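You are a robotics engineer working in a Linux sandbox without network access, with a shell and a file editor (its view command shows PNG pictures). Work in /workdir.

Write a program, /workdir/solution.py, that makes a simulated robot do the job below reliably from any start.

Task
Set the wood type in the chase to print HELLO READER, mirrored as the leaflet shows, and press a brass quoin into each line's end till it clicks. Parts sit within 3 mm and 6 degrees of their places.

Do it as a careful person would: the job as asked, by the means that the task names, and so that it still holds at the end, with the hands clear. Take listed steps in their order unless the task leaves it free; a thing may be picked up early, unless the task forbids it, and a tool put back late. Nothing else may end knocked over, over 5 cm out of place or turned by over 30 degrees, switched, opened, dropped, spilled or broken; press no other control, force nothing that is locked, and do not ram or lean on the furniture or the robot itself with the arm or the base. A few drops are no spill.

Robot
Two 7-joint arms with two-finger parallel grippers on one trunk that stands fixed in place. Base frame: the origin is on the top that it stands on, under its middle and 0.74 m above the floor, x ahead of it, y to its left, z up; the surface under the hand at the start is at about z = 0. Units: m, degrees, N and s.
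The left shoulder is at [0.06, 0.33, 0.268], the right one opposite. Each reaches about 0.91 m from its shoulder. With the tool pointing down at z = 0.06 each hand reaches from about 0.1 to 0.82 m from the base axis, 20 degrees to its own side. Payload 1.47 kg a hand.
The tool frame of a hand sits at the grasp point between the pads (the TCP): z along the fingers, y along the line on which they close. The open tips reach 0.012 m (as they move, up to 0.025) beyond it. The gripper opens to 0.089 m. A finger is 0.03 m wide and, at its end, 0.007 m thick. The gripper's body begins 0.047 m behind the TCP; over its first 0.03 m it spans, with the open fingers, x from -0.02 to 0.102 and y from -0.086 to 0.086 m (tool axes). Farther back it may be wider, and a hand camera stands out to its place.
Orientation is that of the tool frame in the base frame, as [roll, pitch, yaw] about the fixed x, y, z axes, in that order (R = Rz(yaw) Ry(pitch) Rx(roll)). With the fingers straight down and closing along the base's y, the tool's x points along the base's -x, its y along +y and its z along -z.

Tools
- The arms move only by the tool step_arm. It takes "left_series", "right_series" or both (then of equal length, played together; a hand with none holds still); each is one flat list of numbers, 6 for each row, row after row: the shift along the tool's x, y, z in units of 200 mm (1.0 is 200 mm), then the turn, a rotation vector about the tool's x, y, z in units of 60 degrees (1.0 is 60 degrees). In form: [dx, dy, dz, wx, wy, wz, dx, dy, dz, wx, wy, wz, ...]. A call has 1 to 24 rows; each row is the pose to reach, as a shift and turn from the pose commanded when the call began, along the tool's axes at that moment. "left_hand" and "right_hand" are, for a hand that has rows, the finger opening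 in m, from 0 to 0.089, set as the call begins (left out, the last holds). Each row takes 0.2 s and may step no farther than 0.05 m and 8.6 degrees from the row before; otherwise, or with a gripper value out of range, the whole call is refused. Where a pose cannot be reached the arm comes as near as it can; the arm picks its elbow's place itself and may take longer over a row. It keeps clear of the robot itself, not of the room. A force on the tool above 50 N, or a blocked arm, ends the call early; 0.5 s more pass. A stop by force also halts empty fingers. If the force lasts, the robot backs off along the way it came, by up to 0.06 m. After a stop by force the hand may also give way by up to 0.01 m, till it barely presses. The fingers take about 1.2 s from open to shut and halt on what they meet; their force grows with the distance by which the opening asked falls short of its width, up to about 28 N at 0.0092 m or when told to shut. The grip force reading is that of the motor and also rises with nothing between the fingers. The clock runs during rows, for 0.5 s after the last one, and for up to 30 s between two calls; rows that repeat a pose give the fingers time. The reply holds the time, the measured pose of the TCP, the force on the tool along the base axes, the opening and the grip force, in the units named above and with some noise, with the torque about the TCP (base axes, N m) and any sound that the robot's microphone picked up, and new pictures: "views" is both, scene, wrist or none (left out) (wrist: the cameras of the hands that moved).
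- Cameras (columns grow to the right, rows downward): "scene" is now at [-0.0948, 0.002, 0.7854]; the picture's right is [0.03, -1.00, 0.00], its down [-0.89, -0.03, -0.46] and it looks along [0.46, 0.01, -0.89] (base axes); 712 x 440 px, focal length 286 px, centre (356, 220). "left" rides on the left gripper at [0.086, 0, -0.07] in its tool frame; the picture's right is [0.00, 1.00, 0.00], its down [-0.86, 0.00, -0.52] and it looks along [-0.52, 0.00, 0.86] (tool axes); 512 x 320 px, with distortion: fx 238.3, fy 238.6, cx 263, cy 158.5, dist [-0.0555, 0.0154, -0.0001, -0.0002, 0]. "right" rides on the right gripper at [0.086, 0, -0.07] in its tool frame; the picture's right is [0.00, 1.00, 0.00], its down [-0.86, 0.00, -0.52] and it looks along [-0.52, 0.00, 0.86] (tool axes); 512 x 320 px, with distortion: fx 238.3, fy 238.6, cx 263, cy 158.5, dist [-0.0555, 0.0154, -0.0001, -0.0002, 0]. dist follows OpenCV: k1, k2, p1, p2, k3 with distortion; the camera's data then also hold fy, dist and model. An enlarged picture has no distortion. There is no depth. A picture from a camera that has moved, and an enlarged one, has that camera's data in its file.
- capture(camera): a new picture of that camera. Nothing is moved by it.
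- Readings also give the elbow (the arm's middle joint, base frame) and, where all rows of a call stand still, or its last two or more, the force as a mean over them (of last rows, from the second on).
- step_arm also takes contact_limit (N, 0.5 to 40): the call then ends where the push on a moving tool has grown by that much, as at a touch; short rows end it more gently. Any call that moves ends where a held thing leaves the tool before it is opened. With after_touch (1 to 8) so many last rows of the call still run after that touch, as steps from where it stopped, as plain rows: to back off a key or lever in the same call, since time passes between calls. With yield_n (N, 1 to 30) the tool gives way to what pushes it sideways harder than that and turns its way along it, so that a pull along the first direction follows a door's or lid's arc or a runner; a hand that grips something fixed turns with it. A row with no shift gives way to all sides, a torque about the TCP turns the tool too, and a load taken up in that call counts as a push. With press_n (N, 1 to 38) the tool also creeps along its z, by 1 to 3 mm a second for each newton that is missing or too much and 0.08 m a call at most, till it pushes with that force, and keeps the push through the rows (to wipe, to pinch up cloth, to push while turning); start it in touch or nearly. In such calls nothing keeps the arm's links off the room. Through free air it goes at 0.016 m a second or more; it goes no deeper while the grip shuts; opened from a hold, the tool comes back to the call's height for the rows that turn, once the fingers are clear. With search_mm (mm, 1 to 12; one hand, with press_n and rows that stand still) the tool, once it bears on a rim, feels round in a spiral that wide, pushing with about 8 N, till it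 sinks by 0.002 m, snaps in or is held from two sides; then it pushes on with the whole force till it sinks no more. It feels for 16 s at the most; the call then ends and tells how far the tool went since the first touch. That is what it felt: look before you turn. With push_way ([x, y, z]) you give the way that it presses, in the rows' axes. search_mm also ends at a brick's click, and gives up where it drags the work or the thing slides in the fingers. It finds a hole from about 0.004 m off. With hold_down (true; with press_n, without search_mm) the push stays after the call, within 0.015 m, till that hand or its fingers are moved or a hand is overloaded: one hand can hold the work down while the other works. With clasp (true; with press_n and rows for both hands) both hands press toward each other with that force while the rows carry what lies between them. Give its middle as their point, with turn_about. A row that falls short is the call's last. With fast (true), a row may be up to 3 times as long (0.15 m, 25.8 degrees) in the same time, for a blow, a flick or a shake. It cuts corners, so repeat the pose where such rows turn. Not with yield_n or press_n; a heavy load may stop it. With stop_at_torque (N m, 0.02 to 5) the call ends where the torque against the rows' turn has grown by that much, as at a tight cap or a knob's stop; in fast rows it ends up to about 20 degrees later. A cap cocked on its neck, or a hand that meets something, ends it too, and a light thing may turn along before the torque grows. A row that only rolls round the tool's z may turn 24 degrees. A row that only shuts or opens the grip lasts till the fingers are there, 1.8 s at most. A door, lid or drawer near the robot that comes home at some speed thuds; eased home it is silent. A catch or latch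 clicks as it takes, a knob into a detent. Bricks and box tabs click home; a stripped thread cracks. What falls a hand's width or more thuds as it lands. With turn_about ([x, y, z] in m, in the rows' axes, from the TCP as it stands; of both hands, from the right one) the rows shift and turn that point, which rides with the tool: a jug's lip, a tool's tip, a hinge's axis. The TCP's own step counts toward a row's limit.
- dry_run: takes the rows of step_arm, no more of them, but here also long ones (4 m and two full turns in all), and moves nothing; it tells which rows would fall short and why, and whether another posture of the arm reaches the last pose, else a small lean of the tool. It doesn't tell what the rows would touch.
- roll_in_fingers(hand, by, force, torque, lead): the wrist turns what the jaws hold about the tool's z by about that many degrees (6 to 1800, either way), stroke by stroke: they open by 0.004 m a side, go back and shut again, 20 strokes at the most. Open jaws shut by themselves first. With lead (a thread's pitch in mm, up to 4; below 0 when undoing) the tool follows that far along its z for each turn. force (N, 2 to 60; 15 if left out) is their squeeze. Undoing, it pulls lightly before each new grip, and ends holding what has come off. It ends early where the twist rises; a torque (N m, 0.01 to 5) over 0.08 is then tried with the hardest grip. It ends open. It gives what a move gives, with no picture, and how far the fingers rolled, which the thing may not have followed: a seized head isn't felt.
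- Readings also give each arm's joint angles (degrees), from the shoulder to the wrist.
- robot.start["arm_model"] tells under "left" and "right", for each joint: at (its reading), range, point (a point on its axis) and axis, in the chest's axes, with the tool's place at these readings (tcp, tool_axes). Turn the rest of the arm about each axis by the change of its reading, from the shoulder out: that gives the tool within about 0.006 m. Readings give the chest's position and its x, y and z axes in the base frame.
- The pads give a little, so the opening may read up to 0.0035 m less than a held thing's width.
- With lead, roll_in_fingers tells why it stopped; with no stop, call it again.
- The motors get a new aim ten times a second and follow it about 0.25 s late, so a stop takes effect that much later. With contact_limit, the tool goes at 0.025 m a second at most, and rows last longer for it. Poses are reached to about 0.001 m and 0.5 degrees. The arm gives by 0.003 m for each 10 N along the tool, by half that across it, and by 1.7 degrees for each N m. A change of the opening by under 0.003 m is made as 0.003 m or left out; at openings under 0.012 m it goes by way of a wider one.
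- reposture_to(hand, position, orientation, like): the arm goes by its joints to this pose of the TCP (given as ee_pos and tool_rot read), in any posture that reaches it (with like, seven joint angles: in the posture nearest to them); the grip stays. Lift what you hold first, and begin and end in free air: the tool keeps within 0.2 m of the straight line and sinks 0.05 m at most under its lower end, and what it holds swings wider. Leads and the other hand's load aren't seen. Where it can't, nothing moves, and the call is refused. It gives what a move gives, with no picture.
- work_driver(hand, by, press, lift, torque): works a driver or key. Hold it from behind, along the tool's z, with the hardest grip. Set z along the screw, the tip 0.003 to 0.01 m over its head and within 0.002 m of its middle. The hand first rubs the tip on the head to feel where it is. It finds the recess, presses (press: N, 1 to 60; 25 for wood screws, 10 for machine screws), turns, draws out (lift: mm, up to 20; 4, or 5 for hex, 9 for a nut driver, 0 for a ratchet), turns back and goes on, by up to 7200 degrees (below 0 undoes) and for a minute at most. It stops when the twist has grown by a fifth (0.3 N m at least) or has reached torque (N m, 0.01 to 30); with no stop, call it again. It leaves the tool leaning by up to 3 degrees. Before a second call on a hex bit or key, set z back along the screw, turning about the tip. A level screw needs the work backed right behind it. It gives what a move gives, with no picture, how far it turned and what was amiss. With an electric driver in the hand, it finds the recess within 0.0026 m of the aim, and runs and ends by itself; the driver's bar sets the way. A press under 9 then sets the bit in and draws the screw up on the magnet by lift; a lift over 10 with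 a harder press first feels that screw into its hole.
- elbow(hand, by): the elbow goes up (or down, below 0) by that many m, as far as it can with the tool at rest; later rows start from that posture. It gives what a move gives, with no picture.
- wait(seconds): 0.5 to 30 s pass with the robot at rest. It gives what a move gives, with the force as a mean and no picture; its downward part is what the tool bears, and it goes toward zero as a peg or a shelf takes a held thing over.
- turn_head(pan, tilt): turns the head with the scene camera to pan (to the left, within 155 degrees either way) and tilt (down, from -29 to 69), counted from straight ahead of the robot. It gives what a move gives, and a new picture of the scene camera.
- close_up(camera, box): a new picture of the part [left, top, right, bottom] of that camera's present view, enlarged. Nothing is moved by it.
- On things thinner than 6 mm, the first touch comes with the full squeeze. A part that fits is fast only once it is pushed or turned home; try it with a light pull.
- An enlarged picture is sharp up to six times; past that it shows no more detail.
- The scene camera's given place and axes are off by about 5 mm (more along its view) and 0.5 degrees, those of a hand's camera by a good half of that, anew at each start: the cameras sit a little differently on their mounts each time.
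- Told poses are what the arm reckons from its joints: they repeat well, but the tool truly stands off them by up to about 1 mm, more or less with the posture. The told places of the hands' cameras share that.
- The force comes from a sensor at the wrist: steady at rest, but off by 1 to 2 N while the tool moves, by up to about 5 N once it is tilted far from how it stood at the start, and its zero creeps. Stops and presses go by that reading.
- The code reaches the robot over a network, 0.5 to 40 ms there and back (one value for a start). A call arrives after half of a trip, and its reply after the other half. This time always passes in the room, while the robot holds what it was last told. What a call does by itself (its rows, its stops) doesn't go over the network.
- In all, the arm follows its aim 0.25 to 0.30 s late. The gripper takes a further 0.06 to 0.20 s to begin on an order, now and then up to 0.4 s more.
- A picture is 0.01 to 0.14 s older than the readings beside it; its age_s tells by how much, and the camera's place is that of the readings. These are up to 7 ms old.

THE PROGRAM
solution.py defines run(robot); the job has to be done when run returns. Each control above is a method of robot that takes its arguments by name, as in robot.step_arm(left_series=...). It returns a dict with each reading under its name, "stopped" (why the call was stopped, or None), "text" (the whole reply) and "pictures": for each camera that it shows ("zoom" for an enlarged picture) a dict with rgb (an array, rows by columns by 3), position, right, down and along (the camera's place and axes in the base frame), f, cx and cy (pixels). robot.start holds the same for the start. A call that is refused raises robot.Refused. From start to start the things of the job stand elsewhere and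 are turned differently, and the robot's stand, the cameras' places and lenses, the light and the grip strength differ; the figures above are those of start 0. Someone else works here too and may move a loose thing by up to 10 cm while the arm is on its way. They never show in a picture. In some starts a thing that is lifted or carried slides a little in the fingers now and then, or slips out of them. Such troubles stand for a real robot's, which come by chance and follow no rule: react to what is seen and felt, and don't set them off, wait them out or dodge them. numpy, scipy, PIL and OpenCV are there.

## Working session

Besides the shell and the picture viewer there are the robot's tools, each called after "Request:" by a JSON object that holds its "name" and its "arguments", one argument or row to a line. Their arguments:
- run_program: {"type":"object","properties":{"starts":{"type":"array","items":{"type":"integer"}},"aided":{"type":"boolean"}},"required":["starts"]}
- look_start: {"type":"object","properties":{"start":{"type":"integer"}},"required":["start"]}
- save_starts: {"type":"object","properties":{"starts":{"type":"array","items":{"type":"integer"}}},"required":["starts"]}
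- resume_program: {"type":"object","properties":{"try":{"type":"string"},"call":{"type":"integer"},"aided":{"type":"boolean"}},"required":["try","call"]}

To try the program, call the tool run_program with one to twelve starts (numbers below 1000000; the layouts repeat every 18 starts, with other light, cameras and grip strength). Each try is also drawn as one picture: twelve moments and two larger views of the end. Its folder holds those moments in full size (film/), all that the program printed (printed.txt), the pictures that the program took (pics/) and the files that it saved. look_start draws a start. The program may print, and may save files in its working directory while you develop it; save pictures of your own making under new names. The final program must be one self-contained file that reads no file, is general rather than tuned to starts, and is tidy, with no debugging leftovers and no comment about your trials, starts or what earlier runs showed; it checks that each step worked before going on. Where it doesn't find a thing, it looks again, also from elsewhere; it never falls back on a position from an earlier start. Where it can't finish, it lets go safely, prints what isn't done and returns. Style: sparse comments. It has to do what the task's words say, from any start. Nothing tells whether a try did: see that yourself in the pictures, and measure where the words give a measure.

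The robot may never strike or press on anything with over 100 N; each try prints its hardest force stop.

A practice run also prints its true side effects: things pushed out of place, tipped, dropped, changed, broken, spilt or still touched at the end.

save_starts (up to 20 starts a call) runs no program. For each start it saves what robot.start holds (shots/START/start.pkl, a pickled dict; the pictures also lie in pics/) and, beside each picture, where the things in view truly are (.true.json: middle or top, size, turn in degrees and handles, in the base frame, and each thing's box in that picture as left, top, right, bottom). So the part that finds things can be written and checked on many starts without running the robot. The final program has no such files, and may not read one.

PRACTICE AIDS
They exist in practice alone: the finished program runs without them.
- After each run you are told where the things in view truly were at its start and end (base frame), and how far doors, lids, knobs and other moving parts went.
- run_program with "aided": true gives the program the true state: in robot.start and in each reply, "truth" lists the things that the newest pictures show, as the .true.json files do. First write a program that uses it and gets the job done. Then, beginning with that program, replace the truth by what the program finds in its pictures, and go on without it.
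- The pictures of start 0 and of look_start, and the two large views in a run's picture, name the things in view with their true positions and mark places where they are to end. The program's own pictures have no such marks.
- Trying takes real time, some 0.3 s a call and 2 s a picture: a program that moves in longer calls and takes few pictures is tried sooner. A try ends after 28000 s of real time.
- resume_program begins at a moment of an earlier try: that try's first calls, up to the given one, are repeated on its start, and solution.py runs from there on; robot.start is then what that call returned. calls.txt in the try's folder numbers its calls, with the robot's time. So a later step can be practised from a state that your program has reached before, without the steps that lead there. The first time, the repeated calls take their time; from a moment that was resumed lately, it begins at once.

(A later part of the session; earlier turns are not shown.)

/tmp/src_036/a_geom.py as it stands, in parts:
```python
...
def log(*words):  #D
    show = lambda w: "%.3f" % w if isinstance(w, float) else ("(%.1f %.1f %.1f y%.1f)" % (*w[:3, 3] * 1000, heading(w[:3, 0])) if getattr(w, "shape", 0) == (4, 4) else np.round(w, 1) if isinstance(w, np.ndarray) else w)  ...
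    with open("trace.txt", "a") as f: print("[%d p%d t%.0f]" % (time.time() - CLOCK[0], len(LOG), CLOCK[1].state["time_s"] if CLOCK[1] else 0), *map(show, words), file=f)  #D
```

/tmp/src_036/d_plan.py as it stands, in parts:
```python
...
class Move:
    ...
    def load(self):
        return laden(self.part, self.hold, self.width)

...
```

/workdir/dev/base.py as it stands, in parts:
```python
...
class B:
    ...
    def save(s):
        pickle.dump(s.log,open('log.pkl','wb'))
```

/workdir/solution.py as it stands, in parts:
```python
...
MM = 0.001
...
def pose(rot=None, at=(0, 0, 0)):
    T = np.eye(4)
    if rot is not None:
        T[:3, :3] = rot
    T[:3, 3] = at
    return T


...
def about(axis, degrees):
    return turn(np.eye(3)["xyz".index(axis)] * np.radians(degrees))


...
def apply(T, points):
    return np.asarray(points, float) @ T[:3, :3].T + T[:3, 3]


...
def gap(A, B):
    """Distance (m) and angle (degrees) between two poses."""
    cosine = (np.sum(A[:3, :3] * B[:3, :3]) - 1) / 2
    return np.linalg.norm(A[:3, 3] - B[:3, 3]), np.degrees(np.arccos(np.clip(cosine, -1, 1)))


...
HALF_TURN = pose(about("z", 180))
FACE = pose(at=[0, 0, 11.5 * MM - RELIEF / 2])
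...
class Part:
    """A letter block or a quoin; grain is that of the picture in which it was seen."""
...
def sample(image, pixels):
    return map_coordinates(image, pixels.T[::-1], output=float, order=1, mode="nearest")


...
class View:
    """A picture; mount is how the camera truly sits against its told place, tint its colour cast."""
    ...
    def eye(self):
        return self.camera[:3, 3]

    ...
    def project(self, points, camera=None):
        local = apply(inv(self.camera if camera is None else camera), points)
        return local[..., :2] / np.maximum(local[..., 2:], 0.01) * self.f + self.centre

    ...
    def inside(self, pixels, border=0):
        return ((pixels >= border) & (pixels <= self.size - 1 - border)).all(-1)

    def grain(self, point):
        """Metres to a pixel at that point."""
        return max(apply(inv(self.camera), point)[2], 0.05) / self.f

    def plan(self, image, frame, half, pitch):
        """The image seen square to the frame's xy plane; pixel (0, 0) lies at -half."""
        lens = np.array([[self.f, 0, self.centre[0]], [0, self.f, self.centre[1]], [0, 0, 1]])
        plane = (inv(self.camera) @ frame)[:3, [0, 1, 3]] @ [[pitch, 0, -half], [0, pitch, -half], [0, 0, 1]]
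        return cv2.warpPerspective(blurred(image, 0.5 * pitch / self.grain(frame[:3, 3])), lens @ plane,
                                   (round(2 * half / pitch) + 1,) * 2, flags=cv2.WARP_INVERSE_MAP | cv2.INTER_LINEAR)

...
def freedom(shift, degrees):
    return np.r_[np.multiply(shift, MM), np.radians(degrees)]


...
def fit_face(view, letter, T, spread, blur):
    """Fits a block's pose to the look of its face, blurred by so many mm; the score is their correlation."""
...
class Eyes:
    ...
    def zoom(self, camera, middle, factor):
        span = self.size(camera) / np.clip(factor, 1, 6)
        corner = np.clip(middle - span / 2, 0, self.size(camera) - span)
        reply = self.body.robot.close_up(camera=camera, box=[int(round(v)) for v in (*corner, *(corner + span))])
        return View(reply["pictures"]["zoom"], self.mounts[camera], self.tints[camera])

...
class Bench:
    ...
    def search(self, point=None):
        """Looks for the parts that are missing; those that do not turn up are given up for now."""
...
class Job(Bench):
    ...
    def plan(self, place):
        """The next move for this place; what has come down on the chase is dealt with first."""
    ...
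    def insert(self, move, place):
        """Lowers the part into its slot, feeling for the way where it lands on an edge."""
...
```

Request:
{"name": "run_program", "arguments": {
  "starts": [3006,3007,3008,3009,3010,3011,3012,3013,3014,3015,3016,3017],
  "aided": false
}}

```text
start 3006: the program ran to its end; ended at 532 s after 337 calls; force stops 0; side effects: none; picture: runs/036_start3006/film.png
truly, at the start (base frame, m): letter h block middle [0.407, 0.181, 0.012], turned -142.0 degrees; letter e block middle [0.352, -0.245, 0.012], turned 98.0 degrees; letter l block middle [0.298, 0.385, 0.012], turned 156.0 degrees; letter l block middle [0.206, -0.12, 0.012], turned 155.0 degrees; letter o block middle [0.162, 0.282, 0.012], turned -114.0 degrees; letter r block middle [0.355, -0.302, 0.012], turned 122.0 degrees; letter e block middle [0.444, 0.013, 0.012], turned 42.0 degrees; letter a block middle [0.18, -0.042, 0.012], turned -135.0 degrees; letter d block middle [0.178, 0.1, 0.012], turned 46.0 degrees; letter e block middle [0.368, -0.145, 0.012], turned -106.0 degrees; letter r block middle [0.233, 0.12, 0.012], turned 54.0 degrees; brass quoin middle [0.432, 0.068, 0.008], turned -172.0 degrees; brass quoin middle [0.302, -0.145, 0.008], turned -95.0 degrees; teal pen blank middle [0.407, -0.42, 0.087], turned -90.0 degrees; pink pen blank middle [0.407, -0.48, 0.087], turned -90.0 degrees; letter p block middle [0.387, 0.245, 0.012], turned -89.0 degrees
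truly, at the end (base frame, m): letter h block middle [0.344, -0.03, 0.02], turned -90.0 degrees; letter e block middle [0.292, 0.049, 0.02], turned -90.0 degrees; letter l block middle [0.344, 0.033, 0.02], turned -90.0 degrees; letter l block middle [0.344, 0.013, 0.02], turned -90.0 degrees; letter o block middle [0.344, 0.055, 0.02], turned -90.0 degrees; letter r block middle [0.292, -0.047, 0.02], turned -90.0 degrees; letter e block middle [0.344, -0.007, 0.02], turned -90.0 degrees; letter a block middle [0.292, -0.001, 0.02], turned -90.0 degrees; letter d block middle [0.292, 0.026, 0.02], turned -90.0 degrees; letter e block middle [0.292, -0.025, 0.02], turned -90.0 degrees; letter r block middle [0.292, 0.071, 0.02], turned -90.0 degrees; brass quoin middle [0.292, 0.092, 0.018], turned 90.0 degrees; brass quoin middle [0.344, 0.077, 0.018], turned 90.0 degrees
Both lines are set and locked.

start 3007: the program ran to its end; ended at 521 s after 323 calls; force stops 0; side effects: none; picture: runs/036_start3007/film.png
truly, at the start (base frame, m): letter h block middle [0.375, 0.18, 0.012], turned 11.0 degrees; letter e block middle [0.387, -0.162, 0.012], turned -20.0 degrees; letter l block middle [0.181, 0.113, 0.012], turned 163.0 degrees; letter l block middle [0.297, -0.133, 0.012], turned 106.0 degrees; letter o block middle [0.441, -0.034, 0.012], turned -35.0 degrees; letter r block middle [0.144, -0.13, 0.012], turned -40.0 degrees; letter e block middle [0.194, 0.206, 0.012], turned -72.0 degrees; letter a block middle [0.389, -0.272, 0.012], turned 169.0 degrees; letter d block middle [0.458, 0.187, 0.012], turned -99.0 degrees; letter e block middle [0.175, 0.002, 0.012], turned -151.0 degrees; letter r block middle [0.468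, 0.111, 0.012], turned -150.0 degrees; brass quoin middle [0.169, 0.056, 0.008], turned 155.0 degrees; brass quoin middle [0.228, -0.025, 0.008], turned -85.0 degrees; letter p block middle [0.387, 0.245, 0.012], turned -89.0 degrees; type leaflet middle [0.632, 0.025, 0.133], turned -90.0 degrees; letter b block middle [0.253, 0.185, 0.012], turned -90.0 degrees
truly, at the end (base frame, m): letter h block middle [0.344, -0.03, 0.02], turned 90.0 degrees; letter e block middle [0.292, -0.025, 0.02], turned -90.0 degrees; letter l block middle [0.344, 0.033, 0.02], turned -90.0 degrees; letter l block middle [0.344, 0.014, 0.02], turned -90.0 degrees; letter o block middle [0.344, 0.055, 0.02], turned -90.0 degrees; letter r block middle [0.292, 0.071, 0.02], turned -90.0 degrees; letter e block middle [0.292, 0.049, 0.02], turned -90.0 degrees; letter a block middle [0.292, -0.001, 0.02], turned -90.0 degrees; letter d block middle [0.292, 0.026, 0.02], turned -90.0 degrees; letter e block middle [0.344, -0.007, 0.02], turned -90.0 degrees; letter r block middle [0.292, -0.047, 0.02], turned -90.0 degrees; brass quoin middle [0.344, 0.077, 0.018], turned 91.0 degrees; brass quoin middle [0.292, 0.092, 0.018], turned 89.0 degrees
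Both lines are set and locked.

start 3008: the program ran to its end; ended at 541 s after 358 calls; force stops 0; side effects: none; picture: runs/036_start3008/film.png
truly, at the start (base frame, m): letter h block middle [0.135, -0.208, 0.012], turned -54.0 degrees; letter e block middle [0.372, -0.072, 0.012], turned 10.0 degrees; letter l block middle [0.409, -0.031, 0.012], turned -44.0 degrees; letter l block middle [0.309, -0.373, 0.012], turned 179.0 degrees; letter o block middle [0.186, 0.002, 0.012], turned 122.0 degrees; letter r block middle [0.449, -0.108, 0.012], turned 171.0 degrees; letter e block middle [0.065, 0.134, 0.012], turned -154.0 degrees; letter a block middle [0.331, -0.456, 0.012], turned 26.0 degrees; letter d block middle [0.241, 0.089, 0.012], turned 41.0 degrees; letter e block middle [0.39, -0.287, 0.012], turned 171.0 degrees; letter r block middle [0.21, -0.231, 0.012], turned -10.0 degrees; brass quoin middle [0.358, 0.007, 0.008], turned 69.0 degrees; brass quoin middle [0.221, -0.334, 0.008], turned 144.0 degrees; type leaflet middle [0.519, 0.047, 0.133], turned -45.0 degrees; letter f block middle [0.437, -0.362, 0.012], turned -50.0 degrees; blue ball bead middle [0.509, -0.426, 0.016], turned -45.0 degrees
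truly, at the end (base frame, m): letter h block middle [0.335, -0.132, 0.02], turned -45.0 degrees; letter e block middle [0.243, -0.113, 0.02], turned -45.0 degrees; letter l block middle [0.29, -0.087, 0.02], turned -45.0 degrees; letter l block middle [0.304, -0.101, 0.02], turned -45.0 degrees; letter o block middle [0.275, -0.071, 0.02], turned -45.0 degrees; letter r block middle [0.31, -0.181, 0.02], turned -45.0 degrees; letter e block middle [0.295, -0.164, 0.02], turned -45.0 degrees; letter a block middle [0.278, -0.147, 0.02], turned -45.0 degrees; letter d block middle [0.259, -0.129, 0.02], turned -45.0 degrees; letter e block middle [0.319, -0.115, 0.02], turned -45.0 degrees; letter r block middle [0.227, -0.097, 0.02], turned -45.0 degrees; brass quoin middle [0.212, -0.082, 0.018], turned 134.0 degrees; brass quoin middle [0.26, -0.056, 0.018], turned 135.0 degrees
the A of READER: it slipped out
the D of READER: it slipped out
Both lines are set and locked.

start 3009: the program ran to its end; ended at 580 s after 363 calls; force stops 0; side effects: none; picture: runs/036_start3009/film.png
truly, at the start (base frame, m): letter h block middle [0.114, 0.108, 0.012], turned -53.0 degrees; letter e block middle [0.215, -0.281, 0.012], turned 158.0 degrees; letter l block middle [0.368, -0.039, 0.012], turned 100.0 degrees; letter l block middle [0.281, -0.419, 0.012], turned -161.0 degrees; letter o block middle [0.006, -0.147, 0.012], turned -109.0 degrees; letter r block middle [0.243, -0.232, 0.012], turned 103.0 degrees; letter e block middle [0.3, 0.038, 0.012], turned -175.0 degrees; letter a block middle [0.272, -0.294, 0.012], turned -128.0 degrees; letter d block middle [0.251, 0.141, 0.012], turned 73.0 degrees; letter e block middle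 [0.494, -0.174, 0.012], turned -88.0 degrees; letter r block middle [0.24, -0.045, 0.012], turned -88.0 degrees; brass quoin middle [0.426, -0.31, 0.008], turned 47.0 degrees; brass quoin middle [0.593, -0.348, 0.008], turned -106.0 degrees; type leaflet middle [0.632, -0.082, 0.133], turned -45.0 degrees; letter p block middle [0.242, 0.023, 0.012], turned -44.0 degrees; letter f block middle [0.508, -0.433, 0.012], turned -50.0 degrees
truly, at the end (base frame, m): letter h block middle [0.406, -0.203, 0.02], turned 135.0 degrees; letter e block middle [0.313, -0.183, 0.02], turned -45.0 degrees; letter l block middle [0.375, -0.172, 0.02], turned -45.0 degrees; letter l block middle [0.361, -0.158, 0.02], turned -45.0 degrees; letter o block middle [0.346, -0.142, 0.02], turned 135.0 degrees; letter r block middle [0.297, -0.168, 0.02], turned -45.0 degrees; letter e block middle [0.365, -0.236, 0.02], turned -45.0 degrees; letter a block middle [0.348, -0.218, 0.02], turned -45.0 degrees; letter d block middle [0.33, -0.2, 0.02], turned -45.0 degrees; letter e block middle [0.389, -0.186, 0.02], turned -45.0 degrees; letter r block middle [0.381, -0.251, 0.02], turned -45.0 degrees; brass quoin middle [0.283, -0.153, 0.018], turned 135.0 degrees; brass quoin middle [0.33, -0.127, 0.018], turned 135.0 degrees
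Both lines are set and locked.

start 3010: the program ran to its end; ended at 482 s after 324 calls; force stops 0; side effects: none; picture: runs/036_start3010/film.png
truly, at the start (base frame, m): letter h block middle [0.441, 0.027, 0.012], turned -64.0 degrees; letter e block middle [0.278, -0.157, 0.012], turned -126.0 degrees; letter l block middle [0.353, 0.165, 0.012], turned 128.0 degrees; letter l block middle [0.214, 0.06, 0.012], turned -24.0 degrees; letter o block middle [0.301, 0.274, 0.012], turned -140.0 degrees; letter r block middle [0.381, -0.152, 0.012], turned 164.0 degrees; letter e block middle [0.454, 0.134, 0.012], turned -49.0 degrees; letter a block middle [0.46, -0.2, 0.012], turned 137.0 degrees; letter d block middle [0.125, 0.111, 0.012], turned 58.0 degrees; letter e block middle [0.467, -0.035, 0.012], turned -168.0 degrees; letter r block middle [0.232, 0.001, 0.012], turned -2.0 degrees; brass quoin middle [0.041, -0.116, 0.008], turned -92.0 degrees; brass quoin middle [0.116, -0.034, 0.008], turned 126.0 degrees; letter p block middle [0.387, 0.245, 0.012], turned -89.0 degrees; type leaflet middle [0.612, 0.102, 0.133], turned -90.0 degrees; letter b block middle [0.253, 0.185, 0.012], turned -90.0 degrees
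truly, at the end (base frame, m): letter h block middle [0.344, -0.03, 0.02], turned -90.0 degrees; letter e block middle [0.344, -0.007, 0.02], turned -90.0 degrees; letter l block middle [0.344, 0.033, 0.02], turned -90.0 degrees; letter l block middle [0.344, 0.013, 0.02], turned -90.0 degrees; letter o block middle [0.344, 0.055, 0.02], turned -90.0 degrees; letter r block middle [0.292, 0.071, 0.02], turned -90.0 degrees; letter e block middle [0.292, 0.049, 0.02], turned -90.0 degrees; letter a block middle [0.292, -0.001, 0.02], turned -90.0 degrees; letter d block middle [0.292, 0.026, 0.02], turned -90.0 degrees; letter e block middle [0.292, -0.025, 0.02], turned -90.0 degrees; letter r block middle [0.292, -0.047, 0.02], turned -90.0 degrees; brass quoin middle [0.292, 0.092, 0.018], turned 90.0 degrees; brass quoin middle [0.344, 0.077, 0.018], turned 90.0 degrees
the O of HELLO: the grip missed
Both lines are set and locked.

start 3011: the program ran to its end; ended at 453 s after 302 calls; force stops 0; side effects: none; picture: runs/036_start3011/film.png
truly, at the start (base frame, m): letter h block middle [0.211, 0.126, 0.012], turned 70.0 degrees; letter e block middle [0.389, -0.143, 0.012], turned -140.0 degrees; letter l block middle [0.43, -0.02, 0.012], turned 140.0 degrees; letter l block middle [0.213, -0.151, 0.012], turned -83.0 degrees; letter o block middle [0.192, 0.262, 0.012], turned -48.0 degrees; letter r block middle [0.209, 0.04, 0.012], turned -70.0 degrees; letter e block middle [0.397, 0.35, 0.012], turned -151.0 degrees; letter a block middle [0.472, -0.19, 0.012], turned 152.0 degrees; letter d block middle [0.301, 0.205, 0.012], turned -167.0 degrees; letter e block middle [0.419, -0.222, 0.012], turned -77.0 degrees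; letter r block middle [0.416, 0.143, 0.012], turned 172.0 degrees; brass quoin middle [0.43, 0.042, 0.008], turned 170.0 degrees; brass quoin middle [0.339, -0.194, 0.008], turned 72.0 degrees; type leaflet middle [0.593, 0.112, 0.133], turned -91.0 degrees; teal pen blank middle [0.407, -0.42, 0.087], turned -90.0 degrees; letter p block middle [0.387, 0.245, 0.012], turned -89.0 degrees
truly, at the end (base frame, m): letter h block middle [0.344, -0.03, 0.02], turned -90.0 degrees; letter e block middle [0.344, -0.007, 0.02], turned -90.0 degrees; letter l block middle [0.344, 0.033, 0.02], turned -90.0 degrees; letter l block middle [0.344, 0.014, 0.02], turned -90.0 degrees; letter o block middle [0.344, 0.055, 0.02], turned 90.0 degrees; letter r block middle [0.292, -0.047, 0.02], turned -90.0 degrees; letter e block middle [0.292, 0.049, 0.02], turned -90.0 degrees; letter a block middle [0.292, -0.001, 0.02], turned -90.0 degrees; letter d block middle [0.292, 0.026, 0.02], turned -90.0 degrees; letter e block middle [0.292, -0.025, 0.02], turned -90.0 degrees; letter r block middle [0.292, 0.071, 0.02], turned -90.0 degrees; brass quoin middle [0.292, 0.092, 0.018], turned 90.0 degrees; brass quoin middle [0.344, 0.077, 0.018], turned 90.0 degrees
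Both lines are set and locked.

start 3012: the program ran to its end; ended at 530 s after 359 calls; force stops 0; side effects: none; picture: runs/036_start3012/film.png
truly, at the start (base frame, m): letter h block middle [0.189, 0.282, 0.012], turned -63.0 degrees; letter e block middle [0.451, 0.073, 0.012], turned 44.0 degrees; letter l block middle [0.189, 0.097, 0.012], turned 155.0 degrees; letter l block middle [0.112, 0.109, 0.012], turned 170.0 degrees; letter o block middle [0.408, 0.137, 0.012], turned 102.0 degrees; letter r block middle [0.185, 0.219, 0.012], turned 75.0 degrees; letter e block middle [0.531, 0.386, 0.012], turned -59.0 degrees; letter a block middle [0.199, -0.072, 0.012], turned -19.0 degrees; letter d block middle [0.377, 0.492, 0.012], turned -176.0 degrees; letter e block middle [0.33, -0.137, 0.012], turned 117.0 degrees; letter r block middle [0.429, 0.204, 0.012], turned -67.0 degrees; brass quoin middle [0.404, -0.05, 0.008], turned 79.0 degrees; brass quoin middle [0.486, 0.132, 0.008], turned -25.0 degrees; type leaflet middle [0.628, 0.115, 0.133], turned -91.0 degrees; letter p block middle [0.387, 0.345, 0.012], turned -89.0 degrees; letter f block middle [0.253, -0.165, 0.012], turned -95.0 degrees
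truly, at the end (base frame, m): letter h block middle [0.344, 0.07, 0.02], turned -90.0 degrees; letter e block middle [0.292, 0.075, 0.02], turned -90.0 degrees; letter l block middle [0.344, 0.114, 0.02], turned -90.0 degrees; letter l block middle [0.344, 0.133, 0.02], turned -90.0 degrees; letter o block middle [0.344, 0.155, 0.02], turned -90.0 degrees; letter r block middle [0.292, 0.053, 0.02], turned -90.0 degrees; letter e block middle [0.292, 0.149, 0.02], turned -90.0 degrees; letter a block middle [0.292, 0.099, 0.02], turned -90.0 degrees; letter d block middle [0.292, 0.126, 0.02], turned -90.0 degrees; letter e block middle [0.344, 0.093, 0.02], turned -90.0 degrees; letter r block middle [0.292, 0.171, 0.02], turned -90.0 degrees; brass quoin middle [0.344, 0.177, 0.018], turned 90.0 degrees; brass quoin middle [0.292, 0.192, 0.018], turned 90.0 degrees
the E of HELLO: stopped on the way: stopped in row 5 (right hand): the held thing left the tool; the commanded pose is now the measured one
the R of READER: it slipped out
the R of READER: stopped on the way: stopped in row 5 (left hand): the arm was blocked (arm near the other arm); the commanded pose is now the measured one
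Both lines are set and locked.

start 3013: the program ran to its end; ended at 607 s after 392 calls; force stops 0; side effects: none; picture: runs/036_start3013/film.png
truly, at the start (base frame, m): letter h block middle [0.422, 0.142, 0.012], turned -28.0 degrees; letter e block middle [0.352, -0.172, 0.012], turned -7.0 degrees; letter l block middle [0.177, 0.073, 0.012], turned -92.0 degrees; letter l block middle [0.486, -0.197, 0.012], turned -102.0 degrees; letter o block middle [0.325, 0.171, 0.012], turned 9.0 degrees; letter r block middle [0.4, -0.079, 0.012], turned -139.0 degrees; letter e block middle [0.336, 0.262, 0.012], turned -144.0 degrees; letter a block middle [0.42, 0.045, 0.012], turned -140.0 degrees; letter d block middle [0.316, 0.359, 0.012], turned -65.0 degrees; letter e block middle [0.397, -0.245, 0.012], turned 59.0 degrees; letter r block middle [0.152, 0.331, 0.012], turned 84.0 degrees; brass quoin middle [0.102, -0.051, 0.008], turned 52.0 degrees; brass quoin middle [0.546, -0.218, 0.008], turned 145.0 degrees; type leaflet middle [0.571, 0.11, 0.133], turned -88.0 degrees; letter p block middle [0.387, 0.245, 0.012], turned -89.0 degrees; teal pen blank middle [0.407, -0.42, 0.087], turned -90.0 degrees
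truly, at the end (base frame, m): letter h block middle [0.344, -0.03, 0.02], turned -90.0 degrees; letter e block middle [0.292, -0.025, 0.02], turned -90.0 degrees; letter l block middle [0.344, 0.033, 0.02], turned -90.0 degrees; letter l block middle [0.344, 0.013, 0.02], turned -90.0 degrees; letter o block middle [0.344, 0.055, 0.02], turned -90.0 degrees; letter r block middle [0.292, -0.047, 0.02], turned -90.0 degrees; letter e block middle [0.292, 0.049, 0.02], turned -90.0 degrees; letter a block middle [0.292, -0.001, 0.02], turned -90.0 degrees; letter d block middle [0.292, 0.026, 0.02], turned -90.0 degrees; letter e block middle [0.344, -0.007, 0.02], turned -90.0 degrees; letter r block middle [0.292, 0.071, 0.02], turned -90.0 degrees; brass quoin middle [0.292, 0.092, 0.018], turned 90.0 degrees; brass quoin middle [0.344, 0.077, 0.018], turned -90.0 degrees
the quoin of HELLO: stopped on the way: stopped in row 5 (right hand): the held thing left the tool; the commanded pose is now the measured one
the E of READER: stopped on the way: stopped in row 4 (right hand): the held thing left the tool; the commanded pose is now the measured one
Both lines are set and locked.

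start 3014: the program ran to its end; ended at 465 s after 324 calls; force stops 0; side effects: none; picture: runs/036_start3014/film.png
truly, at the start (base frame, m): letter h block middle [0.384, 0.253, 0.012], turned -94.0 degrees; letter e block middle [0.318, 0.224, 0.012], turned 162.0 degrees; letter l block middle [0.219, 0.105, 0.012], turned 152.0 degrees; letter l block middle [0.328, -0.202, 0.012], turned 101.0 degrees; letter o block middle [0.188, 0.048, 0.012], turned -150.0 degrees; letter r block middle [0.125, 0.046, 0.012], turned 22.0 degrees; letter e block middle [0.093, 0.226, 0.012], turned -55.0 degrees; letter a block middle [0.432, -0.039, 0.012], turned -106.0 degrees; letter d block middle [0.454, 0.031, 0.012], turned -126.0 degrees; letter e block middle [0.455, -0.263, 0.012], turned -177.0 degrees; letter r block middle [0.16, 0.133, 0.012], turned 115.0 degrees; brass quoin middle [0.211, -0.112, 0.008], turned -19.0 degrees; brass quoin middle [0.298, -0.122, 0.008], turned -44.0 degrees; letter p block middle [0.387, 0.295, 0.012], turned -89.0 degrees; teal pen blank middle [0.407, -0.37, 0.087], turned -90.0 degrees; type leaflet middle [0.602, -0.003, 0.133], turned -92.0 degrees
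truly, at the end (base frame, m): letter h block middle [0.344, 0.02, 0.02], turned -90.0 degrees; letter e block middle [0.344, 0.043, 0.02], turned -90.0 degrees; letter l block middle [0.344, 0.083, 0.02], turned -90.0 degrees; letter l block middle [0.344, 0.064, 0.02], turned -90.0 degrees; letter o block middle [0.344, 0.105, 0.02], turned -90.0 degrees; letter r block middle [0.292, 0.121, 0.02], turned -90.0 degrees; letter e block middle [0.292, 0.099, 0.02], turned -90.0 degrees; letter a block middle [0.292, 0.049, 0.02], turned -90.0 degrees; letter d block middle [0.292, 0.076, 0.02], turned -90.0 degrees; letter e block middle [0.292, 0.025, 0.02], turned -90.0 degrees; letter r block middle [0.292, 0.003, 0.02], turned -90.0 degrees; brass quoin middle [0.344, 0.127, 0.018], turned 90.0 degrees; brass quoin middle [0.292, 0.142, 0.018], turned 90.0 degrees
the quoin of HELLO: stopped on the way: stopped in row 5 (left hand): the held thing left the tool; the commanded pose is now the measured one
Both lines are set and locked.

start 3015: the program ran to its end; ended at 562 s after 355 calls; force stops 0; side effects: none; picture: runs/036_start3015/film.png
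truly, at the start (base frame, m): letter h block middle [0.358, 0.193, 0.012], turned -89.0 degrees; letter e block middle [0.434, -0.059, 0.012], turned -139.0 degrees; letter l block middle [0.201, 0.168, 0.012], turned -28.0 degrees; letter l block middle [0.454, -0.152, 0.012], turned 115.0 degrees; letter o block middle [0.154, 0.042, 0.012], turned -105.0 degrees; letter r block middle [0.399, -0.225, 0.012], turned 104.0 degrees; letter e block middle [0.453, 0.334, 0.012], turned -97.0 degrees; letter a block middle [0.444, 0.02, 0.012], turned 2.0 degrees; letter d block middle [0.296, 0.344, 0.012], turned 86.0 degrees; letter e block middle [0.153, -0.03, 0.012], turned 101.0 degrees; letter r block middle [0.115, 0.252, 0.012], turned 156.0 degrees; brass quoin middle [0.335, -0.128, 0.008], turned -4.0 degrees; brass quoin middle [0.177, -0.137, 0.008], turned 166.0 degrees; letter p block middle [0.387, 0.245, 0.012], turned -89.0 degrees; letter b block middle [0.253, 0.185, 0.012], turned -90.0 degrees; type leaflet middle [0.615, -0.043, 0.133], turned -95.0 degrees
truly, at the end (base frame, m): letter h block middle [0.344, -0.03, 0.02], turned -90.0 degrees; letter e block middle [0.292, -0.025, 0.02], turned -90.0 degrees; letter l block middle [0.344, 0.033, 0.02], turned -90.0 degrees; letter l block middle [0.344, 0.013, 0.02], turned -90.0 degrees; letter o block middle [0.344, 0.055, 0.02], turned -90.0 degrees; letter r block middle [0.292, -0.047, 0.02], turned -90.0 degrees; letter e block middle [0.292, 0.049, 0.02], turned -90.0 degrees; letter a block middle [0.292, -0.001, 0.02], turned -90.0 degrees; letter d block middle [0.292, 0.026, 0.02], turned -90.0 degrees; letter e block middle [0.344, -0.007, 0.02], turned -90.0 degrees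; letter r block middle [0.292, 0.071, 0.02], turned -90.0 degrees; brass quoin middle [0.344, 0.077, 0.018], turned 90.0 degrees; brass quoin middle [0.292, 0.092, 0.018], turned 90.0 degrees
the L of HELLO: the fingers met something
the R of READER: the fingers met something
Both lines are set and locked.

start 3016: the program ran to its end; ended at 462 s after 324 calls; force stops 0; side effects: none; picture: runs/036_start3016/film.png
truly, at the start (base frame, m): letter h block middle [0.163, 0.137, 0.012], turned 31.0 degrees; letter e block middle [0.436, -0.198, 0.012], turned 7.0 degrees; letter l block middle [0.341, 0.25, 0.012], turned -178.0 degrees; letter l block middle [0.346, -0.17, 0.012], turned 6.0 degrees; letter o block middle [0.223, -0.047, 0.012], turned 133.0 degrees; letter r block middle [0.44, -0.126, 0.012], turned 49.0 degrees; letter e block middle [0.188, 0.066, 0.012], turned -116.0 degrees; letter a block middle [0.363, 0.194, 0.012], turned 126.0 degrees; letter d block middle [0.421, 0.12, 0.012], turned 76.0 degrees; letter e block middle [0.199, -0.104, 0.012], turned -83.0 degrees; letter r block middle [0.194, 0.232, 0.012], turned -4.0 degrees; brass quoin middle [0.193, 0.004, 0.008], turned 69.0 degrees; brass quoin middle [0.413, -0.07, 0.008], turned -16.0 degrees; letter p block middle [0.387, 0.245, 0.012], turned -89.0 degrees; type leaflet middle [0.597, -0.002, 0.133], turned -94.0 degrees; letter b block middle [0.253, 0.185, 0.012], turned -90.0 degrees
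truly, at the end (base frame, m): letter h block middle [0.344, -0.03, 0.02], turned 90.0 degrees; letter e block middle [0.292, 0.049, 0.02], turned -90.0 degrees; letter l block middle [0.344, 0.033, 0.02], turned -90.0 degrees; letter l block middle [0.344, 0.013, 0.02], turned -90.0 degrees; letter o block middle [0.344, 0.055, 0.02], turned 90.0 degrees; letter r block middle [0.292, -0.047, 0.02], turned -90.0 degrees; letter e block middle [0.292, -0.025, 0.02], turned -90.0 degrees; letter a block middle [0.292, -0.001, 0.02], turned -90.0 degrees; letter d block middle [0.292, 0.026, 0.02], turned -90.0 degrees; letter e block middle [0.344, -0.007, 0.02], turned -90.0 degrees; letter r block middle [0.292, 0.071, 0.02], turned -90.0 degrees; brass quoin middle [0.344, 0.077, 0.018], turned 89.0 degrees; brass quoin middle [0.292, 0.092, 0.018], turned 91.0 degrees
the L of HELLO: stopped on the way: stopped in row 10 (left hand): the held thing left the tool; the commanded pose is now the measured one
Both lines are set and locked.

start 3017: the program ran to its end; ended at 546 s after 375 calls; force stops 0; side effects: none; picture: runs/036_start3017/film.png
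truly, at the start (base frame, m): letter h block middle [0.269, 0.055, 0.012], turned -132.0 degrees; letter e block middle [0.159, -0.15, 0.012], turned 2.0 degrees; letter l block middle [0.387, -0.228, 0.012], turned 124.0 degrees; letter l block middle [0.507, -0.279, 0.012], turned 157.0 degrees; letter r block middle [0.596, -0.204, 0.012], turned 90.0 degrees; letter e block middle [0.357, 0.005, 0.012], turned 121.0 degrees; letter a block middle [0.201, -0.342, 0.012], turned 130.0 degrees; letter d block middle [0.188, 0.042, 0.012], turned -177.0 degrees; letter e block middle [0.194, -0.211, 0.012], turned 125.0 degrees; letter r block middle [0.086, -0.13, 0.012], turned 107.0 degrees; brass quoin middle [0.465, -0.128, 0.008], turned -74.0 degrees; brass quoin middle [0.356, -0.324, 0.008], turned 104.0 degrees; type leaflet middle [0.565, 0.041, 0.133], turned -44.0 degrees; blue ball bead middle [0.509, -0.426, 0.016], turned -45.0 degrees; letter f block middle [0.437, -0.362, 0.012], turned -50.0 degrees; pen end knob middle [0.574, -0.491, 0.016], turned -45.0 degrees
truly, at the end (base frame, m): letter h block middle [0.335, -0.132, 0.02], turned -45.0 degrees; letter e block middle [0.294, -0.165, 0.02], turned -45.0 degrees; letter l block middle [0.304, -0.101, 0.02], turned -45.0 degrees; letter l block middle [0.291, -0.087, 0.02], turned -45.0 degrees; letter o block middle [0.275, -0.071, 0.02], turned -45.0 degrees; letter r block middle [0.31, -0.18, 0.02], turned -45.0 degrees; letter e block middle [0.319, -0.115, 0.02], turned -45.0 degrees; letter a block middle [0.277, -0.148, 0.02], turned -45.0 degrees; letter d block middle [0.259, -0.129, 0.02], turned -45.0 degrees; letter e block middle [0.243, -0.113, 0.02], turned -45.0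 degrees; letter r block middle [0.227, -0.097, 0.02], turned -45.0 degrees; brass quoin middle [0.26, -0.056, 0.018], turned 135.0 degrees; brass quoin middle [0.212, -0.082, 0.018], turned 135.0 degrees
Both lines are set and locked.
```

```bash
cd /workdir; ls runs/036_start3007 runs/036_start3007/film | head -40; ls runs/036_start3007/pics | wc -l; ls shots | head -30; python - <<'E'
import json,glob
f=sorted(glob.glob('shots/0/**/*.true.json',recursive=True))
print(f)
d=json.load(open(f[0]))
items=d if isinstance(d,list) else d.get('things',d)
for it in items:
    s=json.dumps(it)
    if 'letter h' in s or 'letter o' in s or 'chase' in s or 'letter e' in s: print(s[:600])
E
```

```text
runs/036_start3007:
calls.txt
film
film.png
pics
printed.txt
solution.py

runs/036_start3007/film:
00_0s.png
01_34s.png
02_59s.png
03_89s.png
04_115s.png
05_148s.png
06_175s.png
07_218s.png
08_276s.png
09_346s.png
10_433s.png
11_521s.png
142
0
1
10
11
12
13
14
15
16
17
2
3
4
5
6
7
8
9
['shots/0/pics/000_left.true.json', 'shots/0/pics/000_right.true.json', 'shots/0/pics/000_scene.true.json']
{"name": "letter h block", "centre": [0.407, 0.181, 0.012], "size": [0.026, 0.03, 0.023], "yaw": -142.0, "tilt": 0, "foot_top_z": [0.0, 0.023], "box": [300, 87, 329, 116]}
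{"name": "letter e block", "centre": [0.352, -0.245, 0.012], "size": [0.021, 0.03, 0.023], "yaw": 98.0, "tilt": 0, "foot_top_z": [0.0, 0.023], "box": [3, 55, 41, 82]}
{"name": "letter o block", "centre": [0.162, 0.282, 0.012], "size": [0.024, 0.03, 0.023], "yaw": -114.0, "tilt": 0, "foot_top_z": [0.0, 0.023]}
{"name": "letter e block", "centre": [0.444, 0.013, 0.012], "size": [0.021, 0.03, 0.023], "yaw": 42.0, "tilt": 0, "foot_top_z": [0.0, 0.023], "box": [193, 113, 218, 138]}
{"name": "letter e block", "centre": [0.368, -0.145, 0.012], "size": [0.021, 0.03, 0.023], "yaw": -106.0, "tilt": 0, "foot_top_z": [0.0, 0.023], "box": [80, 65, 105, 93]}
```

View /workdir/runs/036_start3007/film.png

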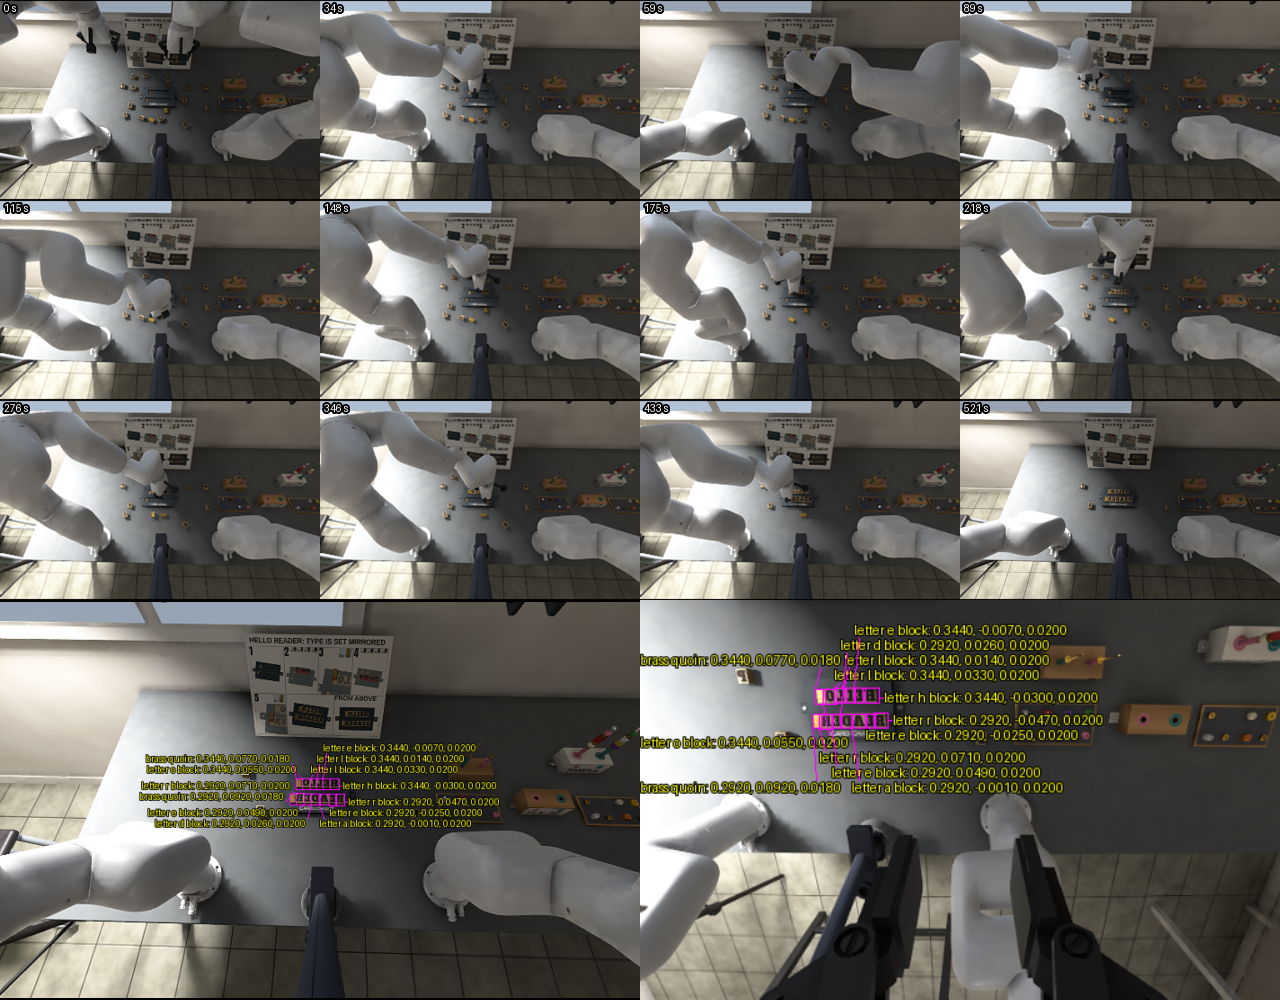

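```bash
cd /workdir && ls runs/036_start3007/pics | tail -8; cat runs/036_start3007/pics/$(ls runs/036_start3007/pics | grep json | tail -1); echo; tail -12 runs/036_start3007/calls.txt | cut -c1-160; grep -n -i "other arm" -B8 -A6 runs/036_start3012/calls.txt | cut -c1-200
```

```text
335_zoom.json
335_zoom.png
342_zoom.json
342_zoom.png
359_zoom.json
359_zoom.png
362_zoom.json
362_zoom.png
{"position": [0.2943, 0.0913, 0.2846], "right": [1.0, -0.0019, -0.0014], "down": [-0.0015, -0.9605, 0.2784], "along": [-0.0019, -0.2784, -0.9605], "f": 478.0, "cx": 255.8, "cy": 175.4, "age_s": 0.036}
312 511.0 s step_arm
313 512.4 s step_arm
314 513.5 s step_arm
315 513.6 s dry_run
316 515.2 s step_arm
317 515.2 s close_up
318 515.3 s dry_run
319 516.5 s step_arm
320 516.5 s close_up
321 516.6 s dry_run
322 520.0 s step_arm
323 520.9 s elbow
```

```bash
cd /workdir && cat > dev/hcheck.py <<'E'
import sys,glob,json,numpy as np,cv2
sys.path.insert(0,'/workdir')
import solution as S
from PIL import Image
runs={3006:(-90,.344,-.03),3007:(90,.344,-.03),3008:(-45,.335,-.132),3009:(135,.406,-.203),3010:(-90,.344,-.03),3011:(-90,.344,-.03),3012:(-90,.344,.07),3013:(-90,.344,-.03),3014:(-90,.344,.02),3015:(-90,.344,-.03),3016:(90,.344,-.03),3017:(-45,.335,-.132)}
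tiles=[]
for s,(yaw,x,y) in runs.items():
    cy=yaw if yaw<0 else yaw-180
    best=[]
    for j in sorted(glob.glob(f'runs/036_start{s}/pics/*zoom.json'))[25:]:
        d=json.load(open(j)); d['rgb']=np.array(Image.open(j[:-4]+'png').convert('RGB'))
        v=S.View(d,np.eye(4))
        T=S.pose(S.about('z',cy),[x,y,0.0195])
        if v.grain(T[:3,3])>0.00035 or not v.inside(v.project(S.Part('H',T).face),3).all(): continue
        sp=S.freedom((5,5,0),(0,0,5)); r=[]
        for h in (np.eye(4),S.HALF_TURN):
            p=S.fit_face(v,'H',S.fit_face(v,'H',T@h,sp,1.0).T,sp,0.45); r.append(p)
        if max(p.score for p in r)>0.88: best.append((max(p.score for p in r),r[0].score-r[1].score,v,r[0]))
    best.sort(key=lambda b:-b[0])
    print(s,yaw,[(round(b[0],3),round(b[1],4)) for b in best[:5]])
    if best:
        _,_,v,p=best[0]
        im=v.plan(v.rgb,p.T@S.FACE@S.pose(at=[0,0,0.00075]),0.018,0.00015)[::-1]
        im=np.ascontiguousarray(np.clip(im*1.4,0,255).astype(np.uint8)); cv2.putText(im,f'{s} {yaw}',(2,14),0,0.5,(0,255,0),1); cv2.line(im,(0,120),(30,120),(0,255,0),1)
        tiles.append(im)
while len(tiles)%6: tiles.append(tiles[0]*0)
Image.fromarray(np.vstack([np.hstack(tiles[i:i+6]) for i in range(0,len(tiles),6)])).save('dev/hcheck.png')
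E
python dev/hcheck.py
```

```text
3006 -90 [(np.float64(0.969), np.float64(0.022)), (np.float64(0.96), np.float64(0.0063)), (np.float64(0.954), np.float64(0.0039))]
3007 90 [(np.float64(0.963), np.float64(0.0107)), (np.float64(0.958), np.float64(0.0064))]
3008 -45 [(np.float64(0.978), np.float64(0.0063))]
3009 135 [(np.float64(0.919), np.float64(-0.0013)), (np.float64(0.915), np.float64(0.0127))]
3010 -90 [(np.float64(0.947), np.float64(-0.0007)), (np.float64(0.941), np.float64(-0.1435))]
3011 -90 [(np.float64(0.977), np.float64(0.0064)), (np.float64(0.975), np.float64(0.003))]
3012 -90 [(np.float64(0.945), np.float64(0.0052)), (np.float64(0.928), np.float64(0.0023)), (np.float64(0.924), np.float64(0.0042))]
3013 -90 [(np.float64(0.961), np.float64(0.0075)), (np.float64(0.942), np.float64(0.0026)), (np.float64(0.917), np.float64(0.0079))]
3014 -90 [(np.float64(0.981), np.float64(0.0014)), (np.float64(0.975), np.float64(0.0031)), (np.float64(0.969), np.float64(0.0008))]
3015 -90 [(np.float64(0.928), np.float64(0.0138))]
3016 90 [(np.float64(0.916), np.float64(-0.0021)), (np.float64(0.914), np.float64(0.0012))]
3017 -45 [(np.float64(0.956), np.float64(0.0177)), (np.float64(0.952), np.float64(0.0033))]
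```

View /workdir/dev/hcheck.png

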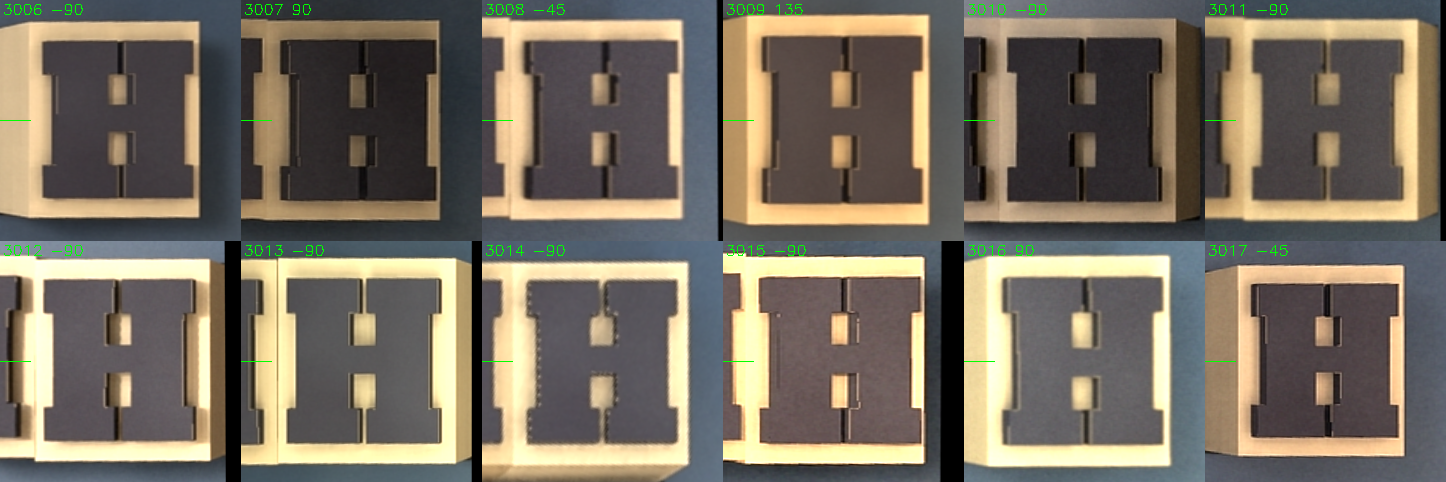

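```bash
cd /workdir && cat > dev/hdata.py <<'E'
import sys,glob,json,re,pickle,numpy as np,cv2
sys.path.insert(0,'/workdir')
import solution as S
from PIL import Image
from multiprocessing import Pool
def truth(layout):
    for f in glob.glob(f'shots/{layout}/pics/*.true.json'):
        d=json.load(open(f)); items=d if isinstance(d,list) else d.get('things',d)
        for it in items:
            if it['name']=='letter h block': return it['centre'],it['yaw']
def work(run):
    s=int(re.search(r'start(\d+)',run).group(1)); t=truth(s%18); out=[]
    if t is None: return out
    (x,y,_),yaw=t
    T=S.pose(S.about('z',yaw),[x,y,0.0115])
    for j in sorted(glob.glob(run+'/pics/*zoom.json'))[:45]:
        d=json.load(open(j))
        if np.linalg.norm(np.array(d['position'])-T[:3,3])>0.3: continue
        d['rgb']=np.array(Image.open(j[:-4]+'png').convert('RGB'))
        v=S.View(d,np.eye(4),0.0)
        if v.grain(T[:3,3])>0.0006 or not v.inside(v.project(S.Part('H',T).face),0).all(): continue
        sp=S.freedom((5,5,0),(0,0,5))
        p=S.fit_face(v,'H',S.fit_face(v,'H',T,sp,1.0).T,sp,0.45)
        if p.score>0.88 and S.gap(p.T,T)[0]<0.006: out.append((j,p.T,p.grain,p.score))
    return out
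if __name__=='__main__':
    runs=[r for r in sorted(glob.glob('runs/*_start*')) if glob.glob(r+'/pics/*zoom.json')]
    with Pool(4) as P: res=sum(P.map(work,runs),[])
    pickle.dump(res,open('dev/hdata.pkl','wb')); print(len(runs),len(res),np.percentile([r[2] for r in res],[0,25,50,75,100]))
E
OMP_NUM_THREADS=1 python dev/hdata.py
```

```text
96 96 [0.00015117 0.0002996  0.00034432 0.00035392 0.00037224]
```

```bash
cd /workdir && cat > dev/htest.py <<'E'
import sys,json,pickle,numpy as np,cv2
sys.path.insert(0,'/workdir')
import solution as S
from solution import *
from PIL import Image
res=pickle.load(open('dev/hdata.pkl','rb'))
def prof(view,T,image,w=1.8):
    ys=np.arange(-9,9.01,0.1); xs=np.arange(-w,w+.01,0.2)
    pts=np.stack(np.meshgrid(xs,ys,[-0.75]),-1).reshape(len(ys),-1,3)*MM
    px=view.project(apply(T@FACE,pts.reshape(-1,3)))
    return ys,sample(image,px).reshape(len(ys),-1).mean(1)
rows=[];tiles=[]
for j,T,g,sc in res:
    d=json.load(open(j)); d['rgb']=np.array(Image.open(j[:-4]+'png').convert('RGB'))
    v=View(d,np.eye(4),0.0); r=[]
    for h in (np.eye(4),HALF_TURN):
        p=fit_face(v,'H',T@h,freedom((5,5,0),(0,0,15)),0.45)
        o=[p.score]
        for image,w in ((v.wood,1.8),(v.wood,3.0),(v.rgb[...,0]-v.rgb[...,2],2.4),(np.log(v.rgb[...,0]+10),2.4)):
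            ys,pr=prof(v,p.T,image,w)
            ink=pr[np.abs(ys)<1].mean(); a=(pr-ink)[(ys>0)&(ys<7.8)].sum(); b=(pr-ink)[(ys<0)&(ys>-7.8)].sum()
            o.append((b-a)/(a+b))
        ys,pr=prof(v,p.T,v.wood,1.8); gr=np.gradient(pr)
        def edge(lo,hi,s):
            m=(ys>lo)&(ys<hi); wgt=np.maximum(s*gr[m],0)**3; return (ys[m]*wgt).sum()/wgt.sum()
        o.append((edge(-4.5,0,-1)-edge(-8.5,-4.5,1))-(edge(4.5,8.5,-1)-edge(0,4.5,1)))
        r.append(o)
    r=np.array(r); rows.append(np.r_[r[0,0]-r[1,0],r[0,1:],-r[1,1:]])
    tiles.append(np.clip(v.plan(v.rgb,T@FACE,0.016,0.0002)[::-1]*1.3,0,255).astype(np.uint8))
rows=np.array(rows); np.set_printoptions(precision=3,suppress=True,linewidth=150)
print('wrong',(rows<=0).sum(0)); print('min',rows.min(0)); print('mean',rows.mean(0)); print('std',rows.std(0))
o=np.argsort(rows[:,1])[:16]
Image.fromarray(np.vstack([np.hstack([tiles[i] for i in o[k:k+8]]) for k in (0,8)])).save('dev/hcheck2.png')
print(rows[o[:8]])
E
python dev/htest.py
```

```text
wrong [29 22 30  5 32 19 22 27  6 28 18]
min [-0.01  -0.464 -0.588 -0.328 -0.566 -0.829 -0.489 -0.619 -0.347 -0.599 -0.816]
mean [0.002 0.036 0.023 0.062 0.007 0.329 0.038 0.025 0.058 0.018 0.329]
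std [0.006 0.103 0.133 0.054 0.163 0.409 0.104 0.134 0.056 0.161 0.412]
[[ 0.001 -0.464 -0.588 -0.328 -0.566 -0.024 -0.489 -0.619 -0.347 -0.599 -0.024]
 [ 0.002 -0.285 -0.36   0.039 -0.484 -0.022 -0.307 -0.386  0.027 -0.487 -0.036]
 [-0.003 -0.232 -0.315 -0.005 -0.389 -0.829 -0.23  -0.312 -0.01  -0.37  -0.816]
 [-0.004 -0.192 -0.251 -0.031 -0.334 -0.411 -0.186 -0.25  -0.035 -0.313 -0.485]
 [-0.002 -0.184 -0.252 -0.04  -0.478 -0.189 -0.177 -0.26  -0.044 -0.419 -0.245]
 [ 0.001 -0.158 -0.236  0.041 -0.295 -0.46  -0.149 -0.225  0.032 -0.278 -0.401]
 [ 0.002 -0.158 -0.283  0.023 -0.327 -0.04  -0.149 -0.277  0.014 -0.319  0.021]
 [ 0.001 -0.153 -0.239  0.032 -0.299 -0.545 -0.15  -0.228  0.022 -0.295 -0.495]]
```

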